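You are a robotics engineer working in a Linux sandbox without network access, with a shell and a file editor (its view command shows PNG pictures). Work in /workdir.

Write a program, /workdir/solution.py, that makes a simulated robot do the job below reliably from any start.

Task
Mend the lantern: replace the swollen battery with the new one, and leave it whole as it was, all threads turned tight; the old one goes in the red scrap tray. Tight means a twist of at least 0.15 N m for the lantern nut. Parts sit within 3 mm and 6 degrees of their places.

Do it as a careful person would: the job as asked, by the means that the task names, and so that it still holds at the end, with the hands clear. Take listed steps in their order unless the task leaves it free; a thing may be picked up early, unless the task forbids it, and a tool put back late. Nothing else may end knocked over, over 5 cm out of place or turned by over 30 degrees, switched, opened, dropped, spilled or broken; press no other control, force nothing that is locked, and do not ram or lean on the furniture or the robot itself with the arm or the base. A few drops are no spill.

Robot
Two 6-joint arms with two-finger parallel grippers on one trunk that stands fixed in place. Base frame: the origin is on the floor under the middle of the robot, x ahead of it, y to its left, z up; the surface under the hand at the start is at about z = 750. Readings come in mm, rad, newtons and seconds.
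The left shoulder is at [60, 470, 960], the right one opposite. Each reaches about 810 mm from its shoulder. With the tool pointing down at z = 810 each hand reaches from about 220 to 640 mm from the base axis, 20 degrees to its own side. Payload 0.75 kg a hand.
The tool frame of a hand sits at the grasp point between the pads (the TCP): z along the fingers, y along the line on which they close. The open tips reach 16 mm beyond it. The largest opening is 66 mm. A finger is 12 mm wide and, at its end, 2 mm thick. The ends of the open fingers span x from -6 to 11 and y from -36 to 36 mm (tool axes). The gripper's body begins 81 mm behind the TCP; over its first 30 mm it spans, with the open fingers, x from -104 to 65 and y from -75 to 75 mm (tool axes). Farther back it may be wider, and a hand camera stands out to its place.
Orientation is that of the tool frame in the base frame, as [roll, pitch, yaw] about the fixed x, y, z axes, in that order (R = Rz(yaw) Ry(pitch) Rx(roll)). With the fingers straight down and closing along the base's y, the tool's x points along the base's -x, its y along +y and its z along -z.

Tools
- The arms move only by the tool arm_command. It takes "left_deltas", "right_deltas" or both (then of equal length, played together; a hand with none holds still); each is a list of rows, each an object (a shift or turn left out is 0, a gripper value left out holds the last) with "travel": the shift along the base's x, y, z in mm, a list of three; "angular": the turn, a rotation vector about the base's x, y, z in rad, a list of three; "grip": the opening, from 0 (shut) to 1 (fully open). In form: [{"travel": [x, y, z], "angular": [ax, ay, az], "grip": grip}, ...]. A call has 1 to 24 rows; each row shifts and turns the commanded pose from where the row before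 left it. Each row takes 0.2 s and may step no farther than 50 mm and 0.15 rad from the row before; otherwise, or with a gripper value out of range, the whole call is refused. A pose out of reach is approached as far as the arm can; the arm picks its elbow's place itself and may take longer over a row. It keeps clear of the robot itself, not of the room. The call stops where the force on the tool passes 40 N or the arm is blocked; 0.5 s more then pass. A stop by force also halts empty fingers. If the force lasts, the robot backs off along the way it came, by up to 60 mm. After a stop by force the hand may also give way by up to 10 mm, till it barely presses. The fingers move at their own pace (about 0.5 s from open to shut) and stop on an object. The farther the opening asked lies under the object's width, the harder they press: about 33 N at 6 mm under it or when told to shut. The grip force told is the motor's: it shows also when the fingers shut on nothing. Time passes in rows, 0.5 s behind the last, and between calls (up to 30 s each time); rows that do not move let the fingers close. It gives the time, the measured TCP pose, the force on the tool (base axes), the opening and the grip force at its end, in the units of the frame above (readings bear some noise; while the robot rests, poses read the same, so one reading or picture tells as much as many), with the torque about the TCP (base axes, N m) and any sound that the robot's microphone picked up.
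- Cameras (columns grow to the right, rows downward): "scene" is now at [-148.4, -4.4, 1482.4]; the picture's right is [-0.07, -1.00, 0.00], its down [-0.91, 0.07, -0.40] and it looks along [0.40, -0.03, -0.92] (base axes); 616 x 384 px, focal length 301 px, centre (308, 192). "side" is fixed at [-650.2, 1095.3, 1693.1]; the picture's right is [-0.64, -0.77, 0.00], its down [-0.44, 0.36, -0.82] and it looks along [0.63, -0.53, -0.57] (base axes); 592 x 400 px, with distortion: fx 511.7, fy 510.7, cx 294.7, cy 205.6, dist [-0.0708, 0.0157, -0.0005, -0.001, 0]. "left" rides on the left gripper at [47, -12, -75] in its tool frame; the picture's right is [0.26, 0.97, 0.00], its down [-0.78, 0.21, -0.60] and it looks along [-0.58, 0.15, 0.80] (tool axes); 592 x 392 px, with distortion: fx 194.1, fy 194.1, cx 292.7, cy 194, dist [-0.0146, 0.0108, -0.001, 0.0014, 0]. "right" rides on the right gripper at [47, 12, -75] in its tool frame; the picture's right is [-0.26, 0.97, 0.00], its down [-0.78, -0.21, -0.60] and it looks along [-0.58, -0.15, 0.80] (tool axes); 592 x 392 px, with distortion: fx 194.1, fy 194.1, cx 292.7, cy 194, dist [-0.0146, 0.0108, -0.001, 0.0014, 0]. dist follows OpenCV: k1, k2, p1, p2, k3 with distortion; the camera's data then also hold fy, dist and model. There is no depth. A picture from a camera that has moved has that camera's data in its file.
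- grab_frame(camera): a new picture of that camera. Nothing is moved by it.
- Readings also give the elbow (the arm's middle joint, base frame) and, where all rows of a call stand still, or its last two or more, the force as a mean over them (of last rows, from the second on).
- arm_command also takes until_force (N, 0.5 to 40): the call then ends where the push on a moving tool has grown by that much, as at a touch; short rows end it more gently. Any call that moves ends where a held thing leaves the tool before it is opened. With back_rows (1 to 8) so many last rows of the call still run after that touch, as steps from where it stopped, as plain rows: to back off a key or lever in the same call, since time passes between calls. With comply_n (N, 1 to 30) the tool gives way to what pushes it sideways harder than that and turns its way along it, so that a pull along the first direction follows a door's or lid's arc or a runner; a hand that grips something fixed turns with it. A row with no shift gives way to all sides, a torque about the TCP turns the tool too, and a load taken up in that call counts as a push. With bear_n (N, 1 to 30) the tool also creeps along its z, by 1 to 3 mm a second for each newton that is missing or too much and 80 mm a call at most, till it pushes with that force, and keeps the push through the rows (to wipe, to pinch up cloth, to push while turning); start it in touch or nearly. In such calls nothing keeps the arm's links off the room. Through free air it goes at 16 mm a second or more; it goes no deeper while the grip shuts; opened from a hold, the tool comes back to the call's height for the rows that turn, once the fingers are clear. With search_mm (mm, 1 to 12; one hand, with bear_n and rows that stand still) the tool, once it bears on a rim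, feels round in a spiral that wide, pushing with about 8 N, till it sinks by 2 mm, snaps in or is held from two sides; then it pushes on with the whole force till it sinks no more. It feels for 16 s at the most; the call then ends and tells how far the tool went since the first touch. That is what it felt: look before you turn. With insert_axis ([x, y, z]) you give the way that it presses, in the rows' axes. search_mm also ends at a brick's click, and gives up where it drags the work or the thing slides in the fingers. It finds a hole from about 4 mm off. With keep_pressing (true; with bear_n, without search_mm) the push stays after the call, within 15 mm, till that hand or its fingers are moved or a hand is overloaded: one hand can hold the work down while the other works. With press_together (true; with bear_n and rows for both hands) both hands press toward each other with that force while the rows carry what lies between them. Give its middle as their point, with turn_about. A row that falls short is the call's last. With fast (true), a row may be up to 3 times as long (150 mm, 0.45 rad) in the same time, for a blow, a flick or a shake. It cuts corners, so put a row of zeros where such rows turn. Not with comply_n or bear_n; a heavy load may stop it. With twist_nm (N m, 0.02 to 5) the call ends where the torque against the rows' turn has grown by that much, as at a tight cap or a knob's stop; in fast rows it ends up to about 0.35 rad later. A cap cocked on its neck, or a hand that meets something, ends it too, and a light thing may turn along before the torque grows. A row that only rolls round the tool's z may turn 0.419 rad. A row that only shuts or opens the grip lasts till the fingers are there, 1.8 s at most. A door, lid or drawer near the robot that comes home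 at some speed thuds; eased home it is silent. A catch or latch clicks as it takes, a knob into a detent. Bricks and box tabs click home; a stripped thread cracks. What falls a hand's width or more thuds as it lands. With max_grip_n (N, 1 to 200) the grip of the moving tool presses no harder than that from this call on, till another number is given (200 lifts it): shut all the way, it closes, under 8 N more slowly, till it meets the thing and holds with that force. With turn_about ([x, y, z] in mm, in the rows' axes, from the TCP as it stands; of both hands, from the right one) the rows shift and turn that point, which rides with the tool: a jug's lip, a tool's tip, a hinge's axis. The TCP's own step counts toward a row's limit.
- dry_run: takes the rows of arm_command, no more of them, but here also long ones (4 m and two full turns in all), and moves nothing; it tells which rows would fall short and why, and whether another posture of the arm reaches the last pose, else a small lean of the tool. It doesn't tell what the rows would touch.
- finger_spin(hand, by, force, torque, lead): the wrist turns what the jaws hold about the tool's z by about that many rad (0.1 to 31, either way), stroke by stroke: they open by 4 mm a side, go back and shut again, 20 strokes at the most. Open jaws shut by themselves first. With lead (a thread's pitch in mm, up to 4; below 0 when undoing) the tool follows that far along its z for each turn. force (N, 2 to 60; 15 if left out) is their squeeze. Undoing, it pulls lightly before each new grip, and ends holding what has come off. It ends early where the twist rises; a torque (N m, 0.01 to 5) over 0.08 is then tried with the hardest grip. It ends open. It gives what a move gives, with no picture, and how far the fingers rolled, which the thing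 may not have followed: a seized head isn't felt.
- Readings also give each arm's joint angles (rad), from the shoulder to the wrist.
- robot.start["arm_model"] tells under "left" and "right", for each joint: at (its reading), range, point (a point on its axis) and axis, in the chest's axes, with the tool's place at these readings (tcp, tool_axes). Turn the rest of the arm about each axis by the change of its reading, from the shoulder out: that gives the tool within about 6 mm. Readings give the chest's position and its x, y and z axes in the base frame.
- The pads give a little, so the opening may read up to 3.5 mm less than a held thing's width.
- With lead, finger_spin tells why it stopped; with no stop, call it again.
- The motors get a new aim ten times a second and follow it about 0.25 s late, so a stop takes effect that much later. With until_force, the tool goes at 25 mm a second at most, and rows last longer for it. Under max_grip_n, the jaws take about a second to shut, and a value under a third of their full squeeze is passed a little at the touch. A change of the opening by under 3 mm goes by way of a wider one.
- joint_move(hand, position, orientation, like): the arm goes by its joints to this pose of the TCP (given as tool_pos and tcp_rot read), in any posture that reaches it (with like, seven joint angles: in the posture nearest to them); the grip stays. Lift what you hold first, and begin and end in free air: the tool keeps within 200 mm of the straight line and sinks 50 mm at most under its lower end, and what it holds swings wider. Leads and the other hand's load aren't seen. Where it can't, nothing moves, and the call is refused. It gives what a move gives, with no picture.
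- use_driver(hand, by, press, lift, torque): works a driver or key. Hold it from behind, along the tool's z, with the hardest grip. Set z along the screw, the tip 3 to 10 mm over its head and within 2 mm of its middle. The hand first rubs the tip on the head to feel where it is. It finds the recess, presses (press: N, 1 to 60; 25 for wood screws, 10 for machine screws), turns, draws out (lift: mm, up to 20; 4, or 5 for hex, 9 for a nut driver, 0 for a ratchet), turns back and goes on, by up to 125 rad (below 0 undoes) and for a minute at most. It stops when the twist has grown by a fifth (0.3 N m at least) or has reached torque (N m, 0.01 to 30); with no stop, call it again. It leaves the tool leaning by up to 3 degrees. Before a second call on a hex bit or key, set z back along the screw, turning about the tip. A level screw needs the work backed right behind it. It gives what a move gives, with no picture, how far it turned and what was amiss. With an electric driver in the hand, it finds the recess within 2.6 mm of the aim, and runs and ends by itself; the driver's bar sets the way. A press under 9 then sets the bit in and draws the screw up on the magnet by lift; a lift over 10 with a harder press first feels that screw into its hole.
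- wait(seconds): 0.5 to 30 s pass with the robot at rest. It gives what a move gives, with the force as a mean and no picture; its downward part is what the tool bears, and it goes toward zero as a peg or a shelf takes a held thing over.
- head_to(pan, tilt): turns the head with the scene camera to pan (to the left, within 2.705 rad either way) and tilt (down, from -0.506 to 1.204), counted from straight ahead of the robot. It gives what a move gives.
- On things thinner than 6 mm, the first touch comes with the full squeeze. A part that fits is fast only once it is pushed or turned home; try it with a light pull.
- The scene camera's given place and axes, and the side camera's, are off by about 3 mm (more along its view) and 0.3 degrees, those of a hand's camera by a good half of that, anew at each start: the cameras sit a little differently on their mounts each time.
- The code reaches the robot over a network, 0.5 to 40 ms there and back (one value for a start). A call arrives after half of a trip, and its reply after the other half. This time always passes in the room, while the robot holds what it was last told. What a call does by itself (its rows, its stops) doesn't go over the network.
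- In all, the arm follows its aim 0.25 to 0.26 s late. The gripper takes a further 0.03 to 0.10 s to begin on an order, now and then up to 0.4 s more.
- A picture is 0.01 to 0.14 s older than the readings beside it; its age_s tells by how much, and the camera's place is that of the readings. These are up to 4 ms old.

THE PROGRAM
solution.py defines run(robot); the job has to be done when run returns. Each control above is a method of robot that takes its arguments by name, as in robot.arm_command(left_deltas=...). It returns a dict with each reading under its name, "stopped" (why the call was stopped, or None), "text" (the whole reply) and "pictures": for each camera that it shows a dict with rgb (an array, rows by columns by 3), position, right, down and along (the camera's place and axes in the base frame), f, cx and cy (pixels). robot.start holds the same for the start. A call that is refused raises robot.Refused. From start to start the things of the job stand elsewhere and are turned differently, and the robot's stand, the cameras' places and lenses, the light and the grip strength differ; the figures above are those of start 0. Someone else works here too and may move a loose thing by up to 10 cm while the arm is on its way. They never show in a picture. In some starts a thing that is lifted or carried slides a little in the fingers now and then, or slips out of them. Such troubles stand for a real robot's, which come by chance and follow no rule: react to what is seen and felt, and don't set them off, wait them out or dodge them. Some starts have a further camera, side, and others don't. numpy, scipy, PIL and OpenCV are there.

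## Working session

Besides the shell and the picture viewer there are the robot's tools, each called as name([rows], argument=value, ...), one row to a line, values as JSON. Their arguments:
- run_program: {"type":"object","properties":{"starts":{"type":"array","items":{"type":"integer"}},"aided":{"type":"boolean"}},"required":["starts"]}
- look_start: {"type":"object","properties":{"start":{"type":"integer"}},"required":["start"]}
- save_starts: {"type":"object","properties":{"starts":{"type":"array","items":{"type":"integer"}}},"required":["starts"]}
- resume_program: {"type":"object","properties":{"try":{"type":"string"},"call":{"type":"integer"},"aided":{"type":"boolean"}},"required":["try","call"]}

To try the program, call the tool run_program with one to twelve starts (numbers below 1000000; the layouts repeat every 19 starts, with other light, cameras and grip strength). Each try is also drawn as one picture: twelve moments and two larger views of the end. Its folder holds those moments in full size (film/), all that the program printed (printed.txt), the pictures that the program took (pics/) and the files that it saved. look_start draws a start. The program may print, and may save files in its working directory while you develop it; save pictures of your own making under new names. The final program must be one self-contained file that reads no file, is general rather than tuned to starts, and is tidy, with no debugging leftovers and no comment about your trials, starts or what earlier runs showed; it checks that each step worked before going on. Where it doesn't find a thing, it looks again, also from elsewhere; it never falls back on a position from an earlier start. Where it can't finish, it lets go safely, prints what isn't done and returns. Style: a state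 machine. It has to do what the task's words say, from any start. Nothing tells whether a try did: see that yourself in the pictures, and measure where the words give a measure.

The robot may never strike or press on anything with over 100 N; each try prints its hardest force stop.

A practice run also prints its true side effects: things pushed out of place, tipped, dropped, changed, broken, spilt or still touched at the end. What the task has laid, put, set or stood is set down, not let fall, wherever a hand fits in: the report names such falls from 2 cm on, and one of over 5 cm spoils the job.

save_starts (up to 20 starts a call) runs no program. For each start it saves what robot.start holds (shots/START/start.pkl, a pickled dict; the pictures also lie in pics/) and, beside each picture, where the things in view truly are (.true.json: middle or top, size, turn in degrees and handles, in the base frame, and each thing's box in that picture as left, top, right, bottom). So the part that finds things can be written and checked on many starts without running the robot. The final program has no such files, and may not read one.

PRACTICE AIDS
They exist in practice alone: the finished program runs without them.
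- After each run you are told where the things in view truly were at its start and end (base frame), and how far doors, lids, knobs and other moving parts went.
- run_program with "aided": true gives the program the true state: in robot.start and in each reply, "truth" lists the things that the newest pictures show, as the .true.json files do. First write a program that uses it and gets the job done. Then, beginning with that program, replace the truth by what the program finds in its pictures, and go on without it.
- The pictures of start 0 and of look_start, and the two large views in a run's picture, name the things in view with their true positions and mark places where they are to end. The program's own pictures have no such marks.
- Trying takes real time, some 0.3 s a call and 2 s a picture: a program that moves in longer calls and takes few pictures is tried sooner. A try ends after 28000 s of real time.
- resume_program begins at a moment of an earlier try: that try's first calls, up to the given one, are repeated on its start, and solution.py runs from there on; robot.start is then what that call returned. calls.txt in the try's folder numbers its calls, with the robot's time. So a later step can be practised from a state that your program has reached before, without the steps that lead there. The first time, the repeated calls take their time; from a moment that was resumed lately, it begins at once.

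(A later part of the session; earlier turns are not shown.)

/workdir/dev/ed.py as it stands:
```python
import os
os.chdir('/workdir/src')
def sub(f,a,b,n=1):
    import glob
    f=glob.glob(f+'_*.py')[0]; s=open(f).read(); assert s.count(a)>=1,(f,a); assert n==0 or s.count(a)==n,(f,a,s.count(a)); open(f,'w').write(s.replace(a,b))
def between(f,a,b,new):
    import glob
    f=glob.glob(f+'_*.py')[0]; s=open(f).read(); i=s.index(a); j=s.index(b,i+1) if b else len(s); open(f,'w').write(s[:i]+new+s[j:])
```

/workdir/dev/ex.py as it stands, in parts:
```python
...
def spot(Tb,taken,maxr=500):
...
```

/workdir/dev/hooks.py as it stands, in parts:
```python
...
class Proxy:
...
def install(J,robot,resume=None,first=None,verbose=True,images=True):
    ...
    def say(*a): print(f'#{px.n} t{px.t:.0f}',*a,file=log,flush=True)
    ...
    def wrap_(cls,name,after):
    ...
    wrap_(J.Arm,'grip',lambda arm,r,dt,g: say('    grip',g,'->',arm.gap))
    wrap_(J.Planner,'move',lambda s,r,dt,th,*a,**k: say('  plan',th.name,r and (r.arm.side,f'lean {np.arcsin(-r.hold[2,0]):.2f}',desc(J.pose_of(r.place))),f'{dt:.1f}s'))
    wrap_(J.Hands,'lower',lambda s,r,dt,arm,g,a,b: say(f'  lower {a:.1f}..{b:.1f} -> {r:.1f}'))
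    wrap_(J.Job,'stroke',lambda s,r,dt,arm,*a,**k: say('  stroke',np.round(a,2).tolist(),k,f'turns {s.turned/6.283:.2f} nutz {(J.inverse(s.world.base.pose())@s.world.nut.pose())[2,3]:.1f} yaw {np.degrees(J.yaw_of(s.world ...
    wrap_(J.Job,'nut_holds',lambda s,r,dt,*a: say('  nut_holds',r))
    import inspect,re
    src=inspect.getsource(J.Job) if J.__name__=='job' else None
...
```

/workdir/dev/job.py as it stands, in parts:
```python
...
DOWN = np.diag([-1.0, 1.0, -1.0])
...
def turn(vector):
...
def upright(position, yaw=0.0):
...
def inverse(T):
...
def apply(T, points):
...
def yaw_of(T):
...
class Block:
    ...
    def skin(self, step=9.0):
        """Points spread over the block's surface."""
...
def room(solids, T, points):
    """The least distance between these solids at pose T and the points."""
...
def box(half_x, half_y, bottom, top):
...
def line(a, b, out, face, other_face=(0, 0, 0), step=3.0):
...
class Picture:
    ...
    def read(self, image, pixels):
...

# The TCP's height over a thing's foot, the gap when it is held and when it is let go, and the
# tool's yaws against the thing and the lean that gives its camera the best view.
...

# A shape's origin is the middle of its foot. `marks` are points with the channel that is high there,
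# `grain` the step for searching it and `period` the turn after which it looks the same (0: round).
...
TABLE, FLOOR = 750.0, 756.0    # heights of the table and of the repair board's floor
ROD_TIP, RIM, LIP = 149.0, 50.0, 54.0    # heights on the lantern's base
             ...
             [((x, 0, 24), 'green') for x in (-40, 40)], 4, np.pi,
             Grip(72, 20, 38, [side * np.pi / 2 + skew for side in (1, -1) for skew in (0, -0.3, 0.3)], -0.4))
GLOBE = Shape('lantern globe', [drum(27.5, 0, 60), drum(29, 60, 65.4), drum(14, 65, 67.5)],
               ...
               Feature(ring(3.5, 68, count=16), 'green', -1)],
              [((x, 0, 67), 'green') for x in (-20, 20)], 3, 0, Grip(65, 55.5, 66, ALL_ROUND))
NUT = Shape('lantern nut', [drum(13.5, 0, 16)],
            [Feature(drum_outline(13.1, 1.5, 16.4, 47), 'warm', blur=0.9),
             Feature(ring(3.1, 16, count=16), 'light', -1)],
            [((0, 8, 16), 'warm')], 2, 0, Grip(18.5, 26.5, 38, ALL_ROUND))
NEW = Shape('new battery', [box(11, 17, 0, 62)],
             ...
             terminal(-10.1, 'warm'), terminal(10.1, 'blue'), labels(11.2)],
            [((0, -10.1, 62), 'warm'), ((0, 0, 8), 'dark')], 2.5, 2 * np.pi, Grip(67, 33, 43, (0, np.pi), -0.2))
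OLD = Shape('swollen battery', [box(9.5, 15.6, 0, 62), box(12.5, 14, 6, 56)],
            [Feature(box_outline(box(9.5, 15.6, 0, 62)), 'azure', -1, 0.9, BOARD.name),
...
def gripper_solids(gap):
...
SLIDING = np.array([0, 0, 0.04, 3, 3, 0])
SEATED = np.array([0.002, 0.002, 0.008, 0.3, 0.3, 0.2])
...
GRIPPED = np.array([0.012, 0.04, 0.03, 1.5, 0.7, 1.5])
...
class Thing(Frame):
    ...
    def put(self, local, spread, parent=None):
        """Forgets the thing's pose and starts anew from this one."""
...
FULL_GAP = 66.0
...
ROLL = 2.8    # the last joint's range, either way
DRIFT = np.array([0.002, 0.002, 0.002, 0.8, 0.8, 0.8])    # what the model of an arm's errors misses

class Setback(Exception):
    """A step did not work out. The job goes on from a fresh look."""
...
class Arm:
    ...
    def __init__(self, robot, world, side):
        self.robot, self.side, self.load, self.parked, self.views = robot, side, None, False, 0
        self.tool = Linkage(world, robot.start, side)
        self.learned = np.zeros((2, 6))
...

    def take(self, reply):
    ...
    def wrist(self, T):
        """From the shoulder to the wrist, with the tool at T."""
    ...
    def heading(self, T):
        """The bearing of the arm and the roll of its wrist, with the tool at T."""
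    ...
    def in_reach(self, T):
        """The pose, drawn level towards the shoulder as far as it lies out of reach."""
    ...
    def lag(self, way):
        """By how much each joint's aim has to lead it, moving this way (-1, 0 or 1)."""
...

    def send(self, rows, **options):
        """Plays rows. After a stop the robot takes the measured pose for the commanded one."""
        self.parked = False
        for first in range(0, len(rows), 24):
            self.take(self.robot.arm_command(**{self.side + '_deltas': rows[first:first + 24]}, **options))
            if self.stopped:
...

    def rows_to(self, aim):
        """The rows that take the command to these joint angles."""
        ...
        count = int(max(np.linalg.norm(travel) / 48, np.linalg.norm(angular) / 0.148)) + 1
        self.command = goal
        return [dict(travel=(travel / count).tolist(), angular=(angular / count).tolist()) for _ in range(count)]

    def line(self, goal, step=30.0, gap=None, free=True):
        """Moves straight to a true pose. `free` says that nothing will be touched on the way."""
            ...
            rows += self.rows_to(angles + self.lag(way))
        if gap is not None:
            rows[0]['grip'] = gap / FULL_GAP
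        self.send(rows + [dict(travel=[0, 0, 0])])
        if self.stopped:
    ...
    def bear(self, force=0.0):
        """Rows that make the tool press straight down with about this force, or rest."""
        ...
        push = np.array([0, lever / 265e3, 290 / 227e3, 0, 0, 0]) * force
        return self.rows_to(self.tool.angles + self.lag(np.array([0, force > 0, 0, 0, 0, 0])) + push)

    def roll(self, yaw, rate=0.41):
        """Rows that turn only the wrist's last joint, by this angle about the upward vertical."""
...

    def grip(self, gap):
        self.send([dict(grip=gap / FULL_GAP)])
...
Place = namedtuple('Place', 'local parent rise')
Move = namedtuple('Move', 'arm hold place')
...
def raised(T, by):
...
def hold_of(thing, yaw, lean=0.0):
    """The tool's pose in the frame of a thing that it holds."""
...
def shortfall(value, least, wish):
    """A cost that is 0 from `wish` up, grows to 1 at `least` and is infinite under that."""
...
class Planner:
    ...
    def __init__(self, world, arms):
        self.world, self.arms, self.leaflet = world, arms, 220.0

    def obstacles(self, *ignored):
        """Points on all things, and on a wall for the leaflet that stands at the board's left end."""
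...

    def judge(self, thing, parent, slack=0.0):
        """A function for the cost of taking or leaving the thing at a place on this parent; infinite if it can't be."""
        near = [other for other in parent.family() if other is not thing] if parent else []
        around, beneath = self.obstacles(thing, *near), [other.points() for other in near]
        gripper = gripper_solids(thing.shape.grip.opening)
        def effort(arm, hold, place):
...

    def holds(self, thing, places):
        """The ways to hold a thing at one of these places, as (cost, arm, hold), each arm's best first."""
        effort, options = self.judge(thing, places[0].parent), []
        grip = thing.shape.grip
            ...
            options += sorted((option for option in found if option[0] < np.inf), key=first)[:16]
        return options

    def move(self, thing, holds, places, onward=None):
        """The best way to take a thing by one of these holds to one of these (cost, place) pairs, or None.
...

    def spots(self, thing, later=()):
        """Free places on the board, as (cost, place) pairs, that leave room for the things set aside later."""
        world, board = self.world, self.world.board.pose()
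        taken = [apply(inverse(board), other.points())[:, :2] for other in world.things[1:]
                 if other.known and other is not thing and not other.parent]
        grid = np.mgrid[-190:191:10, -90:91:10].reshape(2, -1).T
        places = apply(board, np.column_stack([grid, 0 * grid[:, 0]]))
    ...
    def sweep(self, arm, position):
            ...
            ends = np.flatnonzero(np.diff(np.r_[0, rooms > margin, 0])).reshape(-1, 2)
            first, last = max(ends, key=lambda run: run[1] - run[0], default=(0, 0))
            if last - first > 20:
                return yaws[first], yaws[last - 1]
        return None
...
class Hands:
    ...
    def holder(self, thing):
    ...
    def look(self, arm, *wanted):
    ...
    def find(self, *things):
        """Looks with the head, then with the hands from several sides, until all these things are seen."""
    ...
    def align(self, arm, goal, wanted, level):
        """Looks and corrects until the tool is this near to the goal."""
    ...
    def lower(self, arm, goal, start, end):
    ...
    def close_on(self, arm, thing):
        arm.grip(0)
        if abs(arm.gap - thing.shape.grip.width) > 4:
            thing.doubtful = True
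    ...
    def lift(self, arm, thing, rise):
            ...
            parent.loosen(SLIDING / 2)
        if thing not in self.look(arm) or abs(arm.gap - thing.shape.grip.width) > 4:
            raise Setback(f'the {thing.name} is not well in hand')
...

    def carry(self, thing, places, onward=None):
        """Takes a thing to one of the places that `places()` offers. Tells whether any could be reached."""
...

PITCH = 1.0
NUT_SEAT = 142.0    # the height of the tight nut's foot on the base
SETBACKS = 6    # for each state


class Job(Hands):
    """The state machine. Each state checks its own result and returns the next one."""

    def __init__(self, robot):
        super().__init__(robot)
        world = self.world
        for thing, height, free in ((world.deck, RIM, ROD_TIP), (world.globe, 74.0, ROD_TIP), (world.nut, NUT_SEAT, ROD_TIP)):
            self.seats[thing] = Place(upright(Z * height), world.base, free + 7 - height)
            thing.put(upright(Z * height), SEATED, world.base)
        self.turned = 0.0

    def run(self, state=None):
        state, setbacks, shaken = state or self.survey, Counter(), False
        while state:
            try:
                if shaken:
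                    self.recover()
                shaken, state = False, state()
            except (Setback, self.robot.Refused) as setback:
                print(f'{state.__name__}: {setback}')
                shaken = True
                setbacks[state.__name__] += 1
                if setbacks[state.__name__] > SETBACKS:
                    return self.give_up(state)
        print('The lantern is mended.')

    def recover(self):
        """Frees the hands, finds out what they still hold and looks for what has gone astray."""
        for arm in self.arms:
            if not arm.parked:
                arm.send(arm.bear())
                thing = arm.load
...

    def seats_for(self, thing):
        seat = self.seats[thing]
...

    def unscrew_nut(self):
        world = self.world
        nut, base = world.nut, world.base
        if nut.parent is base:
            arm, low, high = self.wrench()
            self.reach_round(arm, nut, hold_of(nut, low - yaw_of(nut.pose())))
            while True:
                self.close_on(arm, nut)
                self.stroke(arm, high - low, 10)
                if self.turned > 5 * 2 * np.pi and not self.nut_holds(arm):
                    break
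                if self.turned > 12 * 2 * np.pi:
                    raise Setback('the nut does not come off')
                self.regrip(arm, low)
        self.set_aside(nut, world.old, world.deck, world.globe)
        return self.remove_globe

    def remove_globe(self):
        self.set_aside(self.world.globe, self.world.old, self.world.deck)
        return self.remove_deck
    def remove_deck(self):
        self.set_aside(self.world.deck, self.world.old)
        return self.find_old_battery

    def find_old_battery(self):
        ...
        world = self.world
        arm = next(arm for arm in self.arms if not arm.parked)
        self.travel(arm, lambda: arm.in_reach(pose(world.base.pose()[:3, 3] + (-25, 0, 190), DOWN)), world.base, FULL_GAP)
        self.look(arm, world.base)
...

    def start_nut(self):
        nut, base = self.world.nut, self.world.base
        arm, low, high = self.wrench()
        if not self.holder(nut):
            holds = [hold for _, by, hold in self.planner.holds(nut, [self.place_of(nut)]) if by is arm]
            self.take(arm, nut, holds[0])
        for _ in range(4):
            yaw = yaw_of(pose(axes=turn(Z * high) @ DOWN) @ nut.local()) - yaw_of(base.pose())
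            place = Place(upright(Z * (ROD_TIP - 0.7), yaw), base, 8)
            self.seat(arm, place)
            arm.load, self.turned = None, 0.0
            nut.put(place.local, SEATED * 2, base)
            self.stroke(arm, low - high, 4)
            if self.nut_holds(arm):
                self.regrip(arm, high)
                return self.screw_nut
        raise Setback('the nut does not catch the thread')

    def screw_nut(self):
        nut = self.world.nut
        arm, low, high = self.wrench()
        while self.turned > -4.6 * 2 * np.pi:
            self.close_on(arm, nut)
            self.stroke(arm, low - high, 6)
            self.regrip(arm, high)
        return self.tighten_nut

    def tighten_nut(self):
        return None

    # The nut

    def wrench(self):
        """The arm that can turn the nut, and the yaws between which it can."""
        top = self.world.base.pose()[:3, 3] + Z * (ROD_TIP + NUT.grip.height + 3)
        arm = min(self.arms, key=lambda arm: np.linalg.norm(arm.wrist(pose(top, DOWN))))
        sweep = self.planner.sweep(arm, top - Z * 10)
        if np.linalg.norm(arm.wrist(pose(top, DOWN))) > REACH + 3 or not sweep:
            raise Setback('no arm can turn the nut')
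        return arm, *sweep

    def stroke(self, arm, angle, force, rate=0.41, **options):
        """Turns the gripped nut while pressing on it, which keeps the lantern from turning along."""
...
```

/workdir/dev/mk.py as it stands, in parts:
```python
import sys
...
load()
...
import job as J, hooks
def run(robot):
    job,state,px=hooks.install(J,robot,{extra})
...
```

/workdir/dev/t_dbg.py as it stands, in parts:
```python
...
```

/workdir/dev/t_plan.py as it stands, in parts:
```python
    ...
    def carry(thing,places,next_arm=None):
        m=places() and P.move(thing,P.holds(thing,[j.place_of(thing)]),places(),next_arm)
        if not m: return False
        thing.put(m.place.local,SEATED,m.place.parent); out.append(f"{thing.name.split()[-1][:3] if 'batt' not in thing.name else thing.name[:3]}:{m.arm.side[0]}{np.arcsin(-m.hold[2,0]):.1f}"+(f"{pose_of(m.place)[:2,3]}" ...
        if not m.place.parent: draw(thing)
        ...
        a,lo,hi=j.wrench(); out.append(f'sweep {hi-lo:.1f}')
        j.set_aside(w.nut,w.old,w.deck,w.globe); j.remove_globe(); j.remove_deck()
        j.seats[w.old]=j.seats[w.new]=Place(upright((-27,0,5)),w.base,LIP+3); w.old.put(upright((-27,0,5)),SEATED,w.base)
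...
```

```bash
cd /workdir/dev; cat > e1.py <<'E'
from ed import *
sub('f','''        taken = [apply(inverse(board), other.points())[:, :2] for other in world.things[1:]
                 if other.known and other is not thing and not other.parent]
''','''        others = [other for other in world.things[1:] if other.known and other is not thing and not other.parent]
        taken = [other.points() for other in others]
        for other, half in ((world.new, 12), (world.base, 39)):    # room for the fingers that take a battery
            taken += [apply(other.pose(), box(half, 40, 0, 1).skin())] * (other in others)
        taken = [apply(inverse(board), points)[:, :2] for points in taken]
''')
sub('f','''        self.world, self.arms, self.leaflet = world, arms, 220.0
''','''        self.world, self.arms = world, arms
        self.leaflet = 220.0    # its distance from the board's middle
        self.slack = 0.0    # by how much the usual margins may be cut
''')
sub('f','def judge(self, thing, parent, slack=0.0):','def judge(self, thing, parent, slack=None):')
sub('f','''        near = [other for other in parent.family() if other is not thing] if parent else []
''','''        slack = slack or self.slack
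        near = [other for other in parent.family() if other is not thing] if parent else []
''')
sub('f','''            first, last = max(ends, key=lambda run: run[1] - run[0], default=(0, 0))
            if last - first > 20:
                return yaws[first], yaws[last - 1]''','''            begin, end = max(ends, key=np.ptp, default=(0, 0))
            if end - begin > 20:
                return yaws[begin], yaws[end - 1]''')
sub('e','''        for first in range(0, len(rows), 24):
            self.take(self.robot.arm_command(**{self.side + '_deltas': rows[first:first + 24]}, **options))''','''        for k in range(0, len(rows), 24):
            self.take(self.robot.arm_command(**{self.side + '_deltas': rows[k:k + 24]}))''')
sub('e','def send(self, rows, **options):','def send(self, rows):')
sub('e','''self.send(rows + [dict(travel=[0, 0, 0])])''','''self.send(rows + [STILL])''')
sub('e','''DRIFT = np''','''STILL = dict(travel=[0, 0, 0])
DRIFT = np''')
between('h','PITCH = 1.0','    def recover','''PITCH = 1.0
THREAD = 6.3    # the turns that the tight nut is on the rod by
TWIST = 0.22    # N m over the wrist's idle reading, to be safely above the 0.15 that count as tight
NUT_SEAT = 142.0    # the height of the tight nut's foot on the base
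SETBACKS = 6    # for each state


class Job(Hands):
    """The state machine. Each state checks its own result and returns the next one."""

    def __init__(self, robot):
        super().__init__(robot)
        world = self.world
        for thing, height in ((world.deck, RIM), (world.globe, 74.0), (world.nut, NUT_SEAT)):
            self.seats[thing] = Place(upright(Z * height), world.base, ROD_TIP + 7 - height)
            thing.put(upright(Z * height), SEATED, world.base)
        self.thread = THREAD    # the turns that the nut is on the rod by
        self.idle_twists = []    # the wrist's readings while the nut ran on freely

    def run(self, state=None):
        state, setbacks, shaken = state or self.survey, Counter(), False
        while state:
            try:
                if shaken:
                    self.recover()
                self.planner.slack = min(setbacks[state.__name__], 4)
                shaken, state = False, state()
            except (Setback, self.robot.Refused) as setback:
                print(f'{state.__name__}: {setback}')
                shaken = True
                setbacks[state.__name__] += 1
                if setbacks[state.__name__] > SETBACKS:
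                    return self.give_up(state)
        print('The lantern is mended.')

''')
between('h','    def unscrew_nut','    def remove_globe','''    def unscrew_nut(self):
        world = self.world
        if world.nut.parent is world.base:
            arm, low, high = self.wrench()
            while not arm.load:
                if self.thread < -4:
                    raise Setback('the nut does not come off')
                self.grip_nut(arm, low)
                self.turn_nut(arm, high - low, 10)
                if self.thread < 1.3:
                    self.pull_nut(arm)
        self.set_aside(world.nut, world.old, world.deck, world.globe)
        return self.remove_globe

''')
sub('h','''        return self.find_old_battery
''','''        return self.fit_new_battery if self.world.old.known else self.find_old_battery
''')
sub('h','''        arm = next(arm for arm in self.arms if not arm.parked)
''','''        arm = next((arm for arm in self.arms if not arm.parked), self.left)
''')
between('h','    def start_nut','    # The nut','''    def start_nut(self):
        """Sets the nut on the rod's tip and gives it a first turn. A light pull tells whether it has caught."""
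        nut, base = self.world.nut, self.world.base
        arm, low, high = self.wrench()
        if nut.parent is base:
            self.grip_nut(arm, high)
        else:
            if not arm.load:
                holds = [hold for _, by, hold in self.planner.holds(nut, [self.place_of(nut)]) if by is arm]
                if not holds:
                    self.set_aside(nut)
                    raise Setback('the nut was out of reach')
                self.take(arm, nut, holds[0])
            yaw = yaw_of(pose(axes=turn(Z * high) @ DOWN) @ nut.local()) - yaw_of(base.pose())
            place = Place(upright(Z * (ROD_TIP - 0.7), yaw), base, 8)
            self.seat(arm, place)
            arm.load, self.thread = None, 0.0
            nut.put(place.local, SEATED * 2, base)
        self.idle_twists = [self.turn_nut(arm, low - high, 4)]
        self.pull_nut(arm)
        if arm.load:
            raise Setback('the nut has not caught the thread')
        return self.screw_nut

    def screw_nut(self):
        """Runs the nut down in long strokes until it is about to bear."""
        arm, low, high = self.wrench()
        while self.thread < THREAD - 1.8:
            self.grip_nut(arm, high)
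            twist = self.turn_nut(arm, low - high, 10)
            if twist > np.median(self.idle_twists) + 0.15:
                break
            self.idle_twists.append(twist)
        return self.tighten_nut

    def tighten_nut(self):
        """Turns on in short steps and reads the twist after each. If the nut jams early, all is fitted anew."""
        arm, low, high = self.wrench()
        twists, left = np.zeros(2), 0
        while twists[-2:].min() < TWIST and np.sum(twists > 0.8 * TWIST) < 7:
            if self.thread > THREAD + 3:
                raise Setback('the nut does not get tight')
            step = 0.25 if twists[-2:].max() > 0.08 else 0.6
            if step > left:
                self.grip_nut(arm, high)
                left = high - low
            twists = np.append(twists, self.turn_nut(arm, -step, 14) - np.median(self.idle_twists))
            left -= step
        print(f'The nut is on by {self.thread:.1f} turns and tight with {twists[-2:].mean():.2f} N m.')
        return self.inspect if self.thread > THREAD - 1.5 else self.unscrew_nut

    def inspect(self):
        """Takes the hands away and makes sure that the lantern stands and the old battery is still in the tray."""
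        world = self.world
        self.withdraw()
        self.find(world.base, world.tray)

''')
between('h','    def stroke',"def run(robot)",'''    def grip_nut(self, arm, yaw):
        """Takes a fresh grip on the nut, with the tool at this yaw."""
        nut = self.world.nut

        def goal():
            return pose(nut.pose()[:3, 3] + Z * NUT.grip.height, turn(Z * yaw) @ DOWN)

        if np.linalg.norm((arm.pose() - goal())[:3, 3]) > 8:
            self.reach_round(arm, nut, inverse(nut.pose()) @ goal())
        else:
            arm.send(arm.bear())
            arm.grip(NUT.grip.opening)
            arm.send(arm.roll(yaw - sum(arm.heading(arm.pose()))))
            self.align(arm, goal, nut, 1.0)
        self.close_on(arm, nut)

    def turn_nut(self, arm, angle, force):
        """Turns the gripped nut and returns the twist. Pressing on it keeps the lantern from turning along."""
        nut, before = self.world.nut, arm.tool.angles[5]
        press = [] if arm.pressing else arm.bear(force) + [STILL]
        arm.send(press + arm.roll(angle, 0.41 if abs(angle) > 1 else 0.15) + [STILL] * 3)
        turns = np.copysign(arm.tool.angles[5] - before, angle) / (2 * np.pi)
        self.thread -= turns
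        nut.put(raised(nut.local(), PITCH * turns), SEATED * [1, 1, 0, 1, 1, 2], nut.parent)
        self.world.base.loosen(SLIDING / 3 * abs(turns))
        if arm.stopped:
            raise Setback(f'the turn was stopped: {arm.stopped}')
        return arm.twist

    def pull_nut(self, arm):
        """Lifts the gripped nut a little. If the lantern comes along, it is set down again; else the nut is in hand."""
        nut, base = self.world.nut, self.world.base
        arm.send(arm.bear())
        start, seat, stand = arm.pose(), nut.local(), base.pose()
        arm.line(raised(start, 14), 4, free=False)
        risen = arm.pose()[2, 3] - start[2, 3]
        nut.put(inverse(start) @ stand @ seat, GRIPPED / 2, arm.tool)
        arm.load = nut
        base.put(raised(stand, risen / 2), [0.02, 0.02, 0.03, 1.5, 1.5, 5])
        self.look(arm)
        holds = base.pose()[2, 3] - FLOOR > risen / 2
        base.put(stand, SLIDING / 2)
        if holds:
            arm.load = None
            nut.put(seat, SEATED * 2, base)
            self.lower(arm, start, risen, -2)


''')
sub('e','''        self.robot, self.side, self.load, self.parked, self.views = robot, side, None, False, 0
''','''        self.robot, self.side, self.load, self.views = robot, side, None, 0
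        self.parked = self.pressing = False
''')
sub('e','''        return self.rows_to(self.tool.angles + self.lag(np.array([0, force > 0, 0, 0, 0, 0])) + push)
''','''        rows = self.rows_to(self.tool.angles + self.lag(np.array([0, force > 0, 0, 0, 0, 0])) + push)
        self.pressing = force > 0
        return rows
''')
sub('e','''        self.command = goal
        return [dict(travel''','''        self.command, self.pressing = goal, False
        return [dict(travel''')
between('h','    def recover','    def seats_for','''    def withdraw(self):
        """Finds out what the hands still hold. Empty ones open and go straight up."""
        for arm in self.arms:
            if not arm.parked:
                arm.send(arm.bear())
                thing = arm.load
                if thing and abs(arm.gap - thing.shape.grip.width) > 4:
                    arm.load, thing.doubtful = None, True
                    thing.put(upright((*thing.pose()[:2, 3], FLOOR), yaw_of(thing.pose())), SLIDING)
                if not arm.load:
                    arm.grip(max(arm.gap, arm.opening))
                    arm.line(raised(arm.pose(), max(0, FLOOR + 200 - arm.pose()[2, 3])), 15, free=False)

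    def recover(self):
        """Frees the hands and looks for what has gone astray."""
        self.withdraw()
        doubtful = [thing for thing in self.world.things if thing.doubtful]
        self.find(*doubtful)
        for thing in doubtful:
            thing.doubtful = False

    def give_up(self, state):
        print(f'Not done: {state.__name__} and what follows it.')

''')
sub('e','''        if gap is not None:
            rows[0]['grip'] = gap / FULL_GAP
''','''        if gap is not None:
            rows[0]['grip'], self.opening = gap / FULL_GAP, gap
''')
sub('e','''        self.parked = self.pressing = False
''','''        self.parked = self.pressing = False
        self.opening = FULL_GAP    # the gap with which the fingers last went round something
''')
E
python e1.py; python - <<'E'
import re
s=open('hooks.py').read()
a=s.index("    wrap_(J.Job,'stroke'"); b=s.index("    import inspect")
s=s[:a]+'''    wrap_(J.Job,'turn_nut',lambda s,r,dt,arm,*a,**k: say('  turn',np.round(a,2).tolist(),f'thread {s.thread:.2f} nutz {(J.inverse(s.world.base.pose())@s.world.nut.pose())[2,3]:.1f} yaw {np.degrees(J.yaw_of(s.world.base.pose())):.1f} gap {arm.gap} tq',r))
    wrap_(J.Job,'pull_nut',lambda s,r,dt,arm: say('  pull: in hand',bool(arm.load)))
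    wrap_(J.World,'find_leaflet',lambda s,r,dt,*a: say('  leaflet',r))
    f0=J.Job.recover
    def rec(s):
        say('RECOVER')
        try: f0(s)
        except Exception as e: say('SETBACK recover',repr(e)); raise
    J.Job.recover=rec
'''+s[b:]
s=s.replace("""re.findall(r'return self\\.(\\w+)\\n',src)+['survey'] if src else []""","""re.findall(r'def (\\w+)\\(self\\)',src[src.index('# States'):src.index('# The nut')]) if src else []""")
s=s.replace("np.arcsin(-r.hold[2,0])","np.arcsin(r.hold[2,0])")
open('hooks.py','w').write(s)
E
grep -n 'states=' hooks.py; sed -i 's/np.arcsin(-m.hold/np.arcsin(m.hold/' t_plan.py; OMP_NUM_THREADS=1 python t_plan.py 3 8 9 12 14 16; python mk.py
```

```text
74:    states=re.findall(r'def (\w+)\(self\)',src[src.index('# States'):src.index('# The nut')]) if src else []
3 wall 273 sweep 5.3 nut:l0.0[399.  76.] glo:l-0.2[439.  36.] dec:l-0.4[399. 166.] swo:l-0.2[379. -24.] swo:r-0.2> new:l-0.2> dec:l-0.4> glo:l-0.2> 4s
8 wall 263 sweep 3.8 nut:l0.0[406.  70.] glo:l0.0[271. 185.] dec:l-0.4[344. 118.] swo:l0.0[279.   5.] swo:r-0.2> new:r-0.2[299.   6.] new:l0.0> dec:l-0.4> glo:l0.0> 6s
9 wall 219 sweep 5.3 nut:l0.0[509.  90.] glo:l-0.2[469. 130.] dec:r-0.4[438. -90.] swo:l-0.2[349. -29.] swo:r-0.4> new:r-0.2[348. -49.] new:l-0.2> dec:r-0.4> glo:l-0.2> 12s
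12 wall 231 sweep 5.3 nut:l0.0[393.  54.] glo:l-0.2[451. 262.] dec:l-0.4[491. -10.] swo:l-0.2[391.  -6.] swo:r-0.2> new:l0.0> dec:l-0.4> glo:l-0.2> 7s
14 wall 235 sweep 5.3 nut:l0.0[500. 192.] glo:l-0.2[440. 195.] FAIL no arm can bring the lantern deck to a free spot 4s
16 wall 239 sweep 5.3 nut:l0.0[258. -86.] glo:l0.0[387.  -6.] dec:l-0.4[ 288. -156.] swo:l0.0[257. -26.] swo:r-0.2> new:r-0.2[257. -36.] new:l0.0> dec:l-0.4> glo:l0.0> 12s
```

```bash
cd /workdir/dev; cat > e1.py <<'E'
from ed import *
between('f','''        others = [other for other in world.things[1:]''','        grid = np.mgrid[-190','''        taken = [apply(inverse(board), other.points())[:, :2] for other in world.things[1:]
                 if other.known and other is not thing and not other.parent]
''')
E
python e1.py; sed -e "s/^        if not m: return False/        print(thing.name,bool(m),'new holds',[(a.side[0],round(c,1),round(yaw_of(h[:3,:3]@DOWN),1),round(np.arcsin(h[2,0]),1)) for c,a,h in P.holds(w.new,[j.place_of(w.new)])],w.new in j.seats and [(a.side[0],round(c,1),round(yaw_of(h[:3,:3]@DOWN),1),round(np.arcsin(h[2,0]),1)) for c,a,h in P.holds(w.new,[j.seats[w.new]])])\n&/" t_plan.py > t_dbg.py; OMP_NUM_THREADS=1 python t_dbg.py 3 | sed 's/np.float64//g; s/[(),]//g' | cut -c1-330
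```

```text
lantern nut True new holds [] False
lantern globe True new holds [] False
lantern deck True new holds [] False
swollen battery False new holds [] ['l' 4.4 0.0 -0.2 'l' 4.6 0.0 0.0]
swollen battery True new holds [] ['l' 4.4 0.0 -0.2 'l' 4.6 0.0 0.0]
swollen battery True new holds [] ['l' 4.4 0.0 -0.2 'l' 4.6 0.0 0.0]
new battery False new holds [] ['l' 4.4 0.0 -0.2 'l' 4.6 0.0 0.0]
new battery False new holds [] ['l' 4.4 0.0 -0.2 'l' 4.6 0.0 0.0]
new battery False new holds [] ['l' 4.4 0.0 -0.2 'l' 4.6 0.0 0.0]
3 wall 273 sweep 5.3 nut:l0.0[399.  76.] glo:l-0.2[449.  26.] dec:l-0.4[399. 186.] swo:l-0.2[379.  -4.] swo:r-0.2> FAIL no arm can bring the new battery to a free spot 3s
```

```bash
cd /workdir/dev; cat > e1.py <<'E'
from ed import *
between('c',"# The TCP's height over","# A shape's origin",'''# The TCP's height over a thing's foot, the gaps when it is held and the gap when it is let go, the
# tool's yaws against the thing (the better ones first) and the lean that gives its camera the best view.
Grip = namedtuple('Grip', 'height widths opening yaws lean', defaults=(0.0,))

''')
sub('c','Grip(72, 20, 38, [side * np.pi / 2 + skew for side in (1, -1) for skew in (0, -0.3, 0.3)], -0.4)','Grip(72, [20], 38, [side * np.pi / 2 + skew for skew in (0, -0.3, 0.3) for side in (1, -1)], -0.4)')
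sub('c','Grip(65, 55.5, 66','Grip(65, [55.5], 66')
sub('c','Grip(18.5, 26.5, 38','Grip(18.5, [26.5], 38')
sub('c',' 2.5, 2 * np.pi, Grip(67, 33, 43, (0, np.pi), -0.2))',' 2.5, 2 * np.pi,\n            Grip(67, [33, 21], 43, (0, np.pi, np.pi / 2, -np.pi / 2), -0.2))')
between('f','        for arm in self.arms:\n            found = [(min','        return options','''        for arm in self.arms:
            found = []
            for lean in (0,) if thing is self.world.nut else (0, -0.2, -0.4, 0.2, 0.4):
                for rank, yaw in enumerate(grip.yaws):
                    hold = hold_of(thing, yaw, lean)
                    cost = max(3 * (grip.lean - lean), 10 * (lean - grip.lean)) + rank // 2 * bool(thing.shape.period)
                    found.append((cost + min(effort(arm, hold, place) for place in places), arm, hold))
            options += sorted((option for option in found if option[0] < np.inf), key=first)[:16]
''')
sub('e','''    def grip(self, gap):''','''    def clamps(self, thing):
        """Whether the fingers stand as far apart as they do on this thing."""
        return any(abs(self.gap - width) < 4 for width in thing.shape.grip.widths)

    def grip(self, gap):''')
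sub('g','''        if abs(arm.gap - thing.shape.grip.width) > 4:''','''        if not arm.clamps(thing):''')
sub('g','''or abs(arm.gap - thing.shape.grip.width) > 4:''','''or not arm.clamps(thing):''')
sub('h','''abs(arm.gap - thing.shape.grip.width) > 4:''','''not arm.clamps(thing):''')
E
python e1.py; sed -i "s/{np.arcsin(m.hold\[2,0\]):.1f}\"/{np.arcsin(m.hold[2,0]):.1f}{'n' if abs(m.hold[0,1])>.9 and 'batt' in thing.name else ''}\"/" t_plan.py; OMP_NUM_THREADS=1 python t_plan.py | sed -E 's/\[[^]]*\]//g'; python mk.py
```

```text
0 wall 273 sweep 5.3 nut:l0.0 glo:l0.0 dec:l-0.4 swo:l0.4> new:l-0.2> dec:l-0.4> glo:l0.0> 2s
1 wall 223 sweep 5.3 nut:l0.0 glo:l-0.2 dec:l-0.4 swo:l-0.2 swo:r-0.2> new:l-0.2> dec:l-0.4> glo:l-0.2> 13s
2 wall 227 sweep 5.3 nut:l0.0 glo:l0.0 dec:l-0.4 swo:l-0.2 swo:r-0.2> new:l-0.2> dec:l-0.4> glo:l0.0> 6s
3 wall 273 sweep 5.3 nut:l0.0 glo:l-0.2 dec:l-0.4 swo:l-0.2 swo:r-0.2> FAIL no arm can bring the new battery to a free spot 3s
4 wall 301 sweep 5.3 nut:l0.0 glo:l0.0 dec:l-0.2 swo:l-0.2 swo:r-0.2> new:r-0.2 new:l-0.2> dec:l-0.2> glo:l0.0> 5s
5 wall 271 sweep 5.3 nut:l0.0 glo:l0.0 dec:l-0.4 swo:l-0.2 swo:r-0.2> new:l-0.2> dec:l-0.4> glo:l0.0> 4s
6 wall 227 sweep 5.3 nut:l0.0 glo:l0.0 dec:r-0.4 swo:l-0.2 swo:r-0.2> new:l-0.2> dec:r-0.4> glo:l0.0> 5s
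7 wall 271 sweep 5.3 nut:l0.0 glo:l0.0 dec:l-0.4 swo:l-0.2 swo:r-0.2> new:l-0.2> dec:l-0.4> glo:l0.0> 6s
8 wall 263 sweep 3.8 nut:l0.0 glo:l0.0 dec:l-0.4 swo:l0.0 swo:r-0.2> new:r-0.2 new:l0.0> dec:l-0.4> glo:l0.0> 10s
9 wall 219 sweep 5.3 nut:l0.0 glo:r-0.4 dec:l-0.4 swo:l-0.2 swo:r-0.4> new:r-0.4 new:l-0.2> dec:l-0.4> glo:r-0.4> 16s
10 wall 229 sweep 5.3 nut:l0.0 glo:l-0.2 dec:l-0.4 swo:r0.0> new:r-0.2 new:l-0.2> dec:l-0.4> glo:l-0.2> 6s
11 wall 249 sweep 5.3 nut:l0.0 glo:l0.0 dec:l-0.4 swo:l-0.2 swo:r-0.2> new:l-0.2> dec:l-0.4> glo:l0.0> 5s
12 wall 231 sweep 5.3 nut:l0.0 glo:l-0.2 dec:l-0.4 swo:l-0.2 swo:r-0.2> new:l0.0> dec:l-0.4> glo:l-0.2> 5s
13 wall 223 sweep 5.3 nut:l0.0 glo:l0.0 dec:l-0.4 swo:l-0.2 swo:r-0.2> new:l0.0> dec:l-0.4> glo:l0.0> 9s
14 wall 235 sweep 5.3 nut:l0.0 glo:l-0.2 dec:l-0.4 swo:l-0.2 swo:r-0.4> new:r-0.4 new:l-0.2> dec:l-0.4> glo:l-0.2> 7s
15 wall 275 sweep 5.3 nut:l0.0 glo:l0.0 dec:l-0.4 swo:l-0.2 swo:r-0.2> new:l-0.2> dec:l-0.4> glo:l0.0> 5s
16 wall 239 sweep 5.3 nut:l0.0 glo:l0.0 dec:l-0.4 swo:l-0.2 swo:r-0.4> new:r-0.2 new:l-0.2> dec:l-0.4> glo:l0.0> 15s
17 wall 219 sweep 5.3 nut:l0.0 glo:l0.0 dec:l-0.4 swo:l-0.2 swo:r-0.2> new:l-0.2> dec:l-0.4> glo:l0.0> 12s
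18 wall 219 sweep 5.3 nut:l0.0 glo:l0.0 dec:l-0.4 swo:l-0.2 swo:r-0.2> new:l-0.2> dec:l-0.4> glo:l0.0> 5s
```

```bash
cd /workdir/dev; cat >> t_dbg.py <<'E'
print(w.new.pose()[:3,3],np.degrees(yaw_of(w.new.pose())),w.base.pose()[:3,3])
around=P.obstacles(w.new); g=gripper_solids(43); a=j.left
for yaw in NEW.grip.yaws:
  for lean in (-.4,-.2,0,.2,.4):
    T=w.new.pose()@hold_of(w.new,yaw,lean); re=np.linalg.norm(a.wrist(raised(T,20)))
    if re<610: print(round(yaw,1),lean,round(re),round(a.heading(T)[1],2),[(t.name[-5:],round(min(room(g,a.in_reach(raised(T,l)),t.points()) for l in (0,40,80)))) for t in (w.base,w.globe,w.deck)])
E
OMP_NUM_THREADS=1 python t_dbg.py 3 | tail -8 | cut -c1-200
```

```text
new battery False new holds [] [('l', np.float64(4.4), np.float64(0.0), np.float64(-0.2)), ('l', np.float64(4.6), np.float64(0.0), np.float64(0.0))]
new battery False new holds [] [('l', np.float64(4.4), np.float64(0.0), np.float64(-0.2)), ('l', np.float64(4.6), np.float64(0.0), np.float64(0.0))]
3 wall 273 sweep 5.3 nut:l0.0[399.  76.] glo:l-0.2[449.  26.] dec:l-0.4[399. 186.] swo:l-0.2[379.  -4.] swo:r-0.2> FAIL no arm can bring the new battery to a free spot 4s
[511.  54. 756.] -35.0 [496. 166. 756.]
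0 -0.4 541 0.15 [(' base', 5), ('globe', -2), (' deck', 85)]
0 -0.2 580 0.14 [(' base', 5), ('globe', -1), (' deck', 100)]
3.1 0.2 580 -3.0 [(' base', 5), ('globe', 0), (' deck', 94)]
3.1 0.4 541 -2.99 [(' base', 5), ('globe', 0), (' deck', 77)]
```

```bash
cd /workdir/dev; cat > e1.py <<'E'
from ed import *
sub('f','def judge(self, thing, parent, slack=None):','def judge(self, thing, parent, slack=None, ignored=None):')
sub('f','self.obstacles(thing, *near)','self.obstacles(thing, ignored, *near)')
sub('f','def holds(self, thing, places):','def holds(self, thing, places, ignored=None):')
sub('f','self.judge(thing, places[0].parent), []','self.judge(thing, places[0].parent, ignored=ignored), []')
between('f','    def move(self','    def spots','''    def move(self, thing, holds, places, afterwards=None):
        """The best way to take a thing by one of these holds to one of these (cost, place) pairs, or None.

        `afterwards(place)` is what a place will cost later on.
        """
        effort = self.judge(thing, places[0][1].parent)
        options = [(taking + leaving + arm.parked, Move(arm, hold, place))
                   for taking, arm, hold in holds for leaving, place in places]
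        best, least, tried, later = None, np.inf, 0, {}
        for cost, move in sorted(options, key=first):
            if cost >= least or tried > 400:
                break
            if afterwards and id(move.place) not in later:
                later[id(move.place)] = afterwards(move.place)
            cost += later.get(id(move.place), 0)
            if cost < least:
                cost += effort(*move)
                tried += cost < np.inf
            if cost < least:
                best, least = move, cost
        return best

    def onward_cost(self, thing, places):
        """A function for the cost of taking the thing on from a spot to one of these places."""
        holds, effort = self.holds(thing, places), self.judge(thing, None)
        return lambda spot: min((cost + effort(arm, hold, spot) for cost, arm, hold in holds), default=np.inf)

    def hindrance(self, thing, other):
        """A function for how much harder it gets to take the other thing, with this one on a spot."""
        holds = sorted(self.holds(other, [Place(other.pose(), None, 20)], thing), key=first)[:4]
        gripper = gripper_solids(other.shape.grip.opening)

        def extra(spot):
            points = apply(spot.local, thing.skin)
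            return min([15] + [cost - holds[0][0] + 4 * shortfall(room(gripper, other.pose() @ hold, points), 4, 25)
                               for cost, _, hold in holds])
        return extra if holds and not other.parent else None

''')
between('g','    def carry(self',None,'''    def carry(self, thing, places, afterwards=None):
        """Takes a thing to one of the places that `places()` offers. Tells whether any could be reached."""
        def plan(holds):
            options = places()
            return options and self.planner.move(thing, holds, options, afterwards)

        arm = self.holder(thing)
        if not arm:
            move = plan(self.planner.holds(thing, [self.place_of(thing)]))
            if not move:
                return False
            arm = move.arm
            self.take(arm, thing, move.hold)
        move = plan([(0, arm, inverse(thing.local()))])
        if move:
            self.put_down(arm, move.place)
        return bool(move)

    def set_aside(self, thing, later=(), afterwards=None):
        """Stands a thing on a free spot of the board, leaving room for the later ones if it can."""
        afterwards = afterwards or self.planner.hindrance(thing, self.world.new)
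        if not any(self.carry(thing, lambda: self.planner.spots(thing, spared), afterwards) for spared in (later, ())):
            raise Setback(f'no arm can bring the {thing.name} to a free spot')

    def make_room(self, thing):
        """Moves a part away that keeps the fingers from a thing."""
        world, here = self.world, [self.place_of(thing)]
        if not self.holder(thing) and not self.planner.holds(thing, here):
            for other in (world.nut, world.globe, world.deck, world.new):
                if other is not thing and not other.parent and self.planner.holds(thing, here, other):
                    return self.set_aside(other, afterwards=self.planner.hindrance(other, thing))

    def deliver(self, thing, places):
        """Takes a thing to one of these places, by way of a spot on the board where one grip can't do it."""
        self.make_room(thing)
        for _ in range(3):
            if self.carry(thing, lambda: places):
                return
            self.set_aside(thing, afterwards=self.planner.onward_cost(thing, [place for _, place in places[:16]]))
        raise Setback(f'no arm can bring the {thing.name} to its place')
''')
sub('h','self.set_aside(world.nut, world.old, world.deck, world.globe)','self.set_aside(world.nut, (world.old, world.deck, world.globe))')
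sub('h','self.set_aside(self.world.globe, self.world.old, self.world.deck)','self.set_aside(self.world.globe, (self.world.old, self.world.deck))')
sub('h','self.set_aside(self.world.deck, self.world.old)','self.set_aside(self.world.deck, (self.world.old,))')
E
python e1.py; sed -i 's/j.set_aside(w.nut,w.old,w.deck,w.globe)/j.set_aside(w.nut,(w.old,w.deck,w.globe))/' t_plan.py; OMP_NUM_THREADS=1 python t_plan.py | sed -E 's/\[[^]]*\]//g' | awk '{print $1,$NF,/FAIL/?$0:""}' | tr '\n' ';'; python mk.py
```

```text
0 3s ;1 16s ;2 8s ;3 6s ;4 6s ;5 6s ;6 6s ;7 6s ;8 10s ;9 19s ;10 7s ;11 6s ;12 6s ;13 11s ;14 9s ;15 6s ;16 17s ;17 13s ;18 6s ;
```

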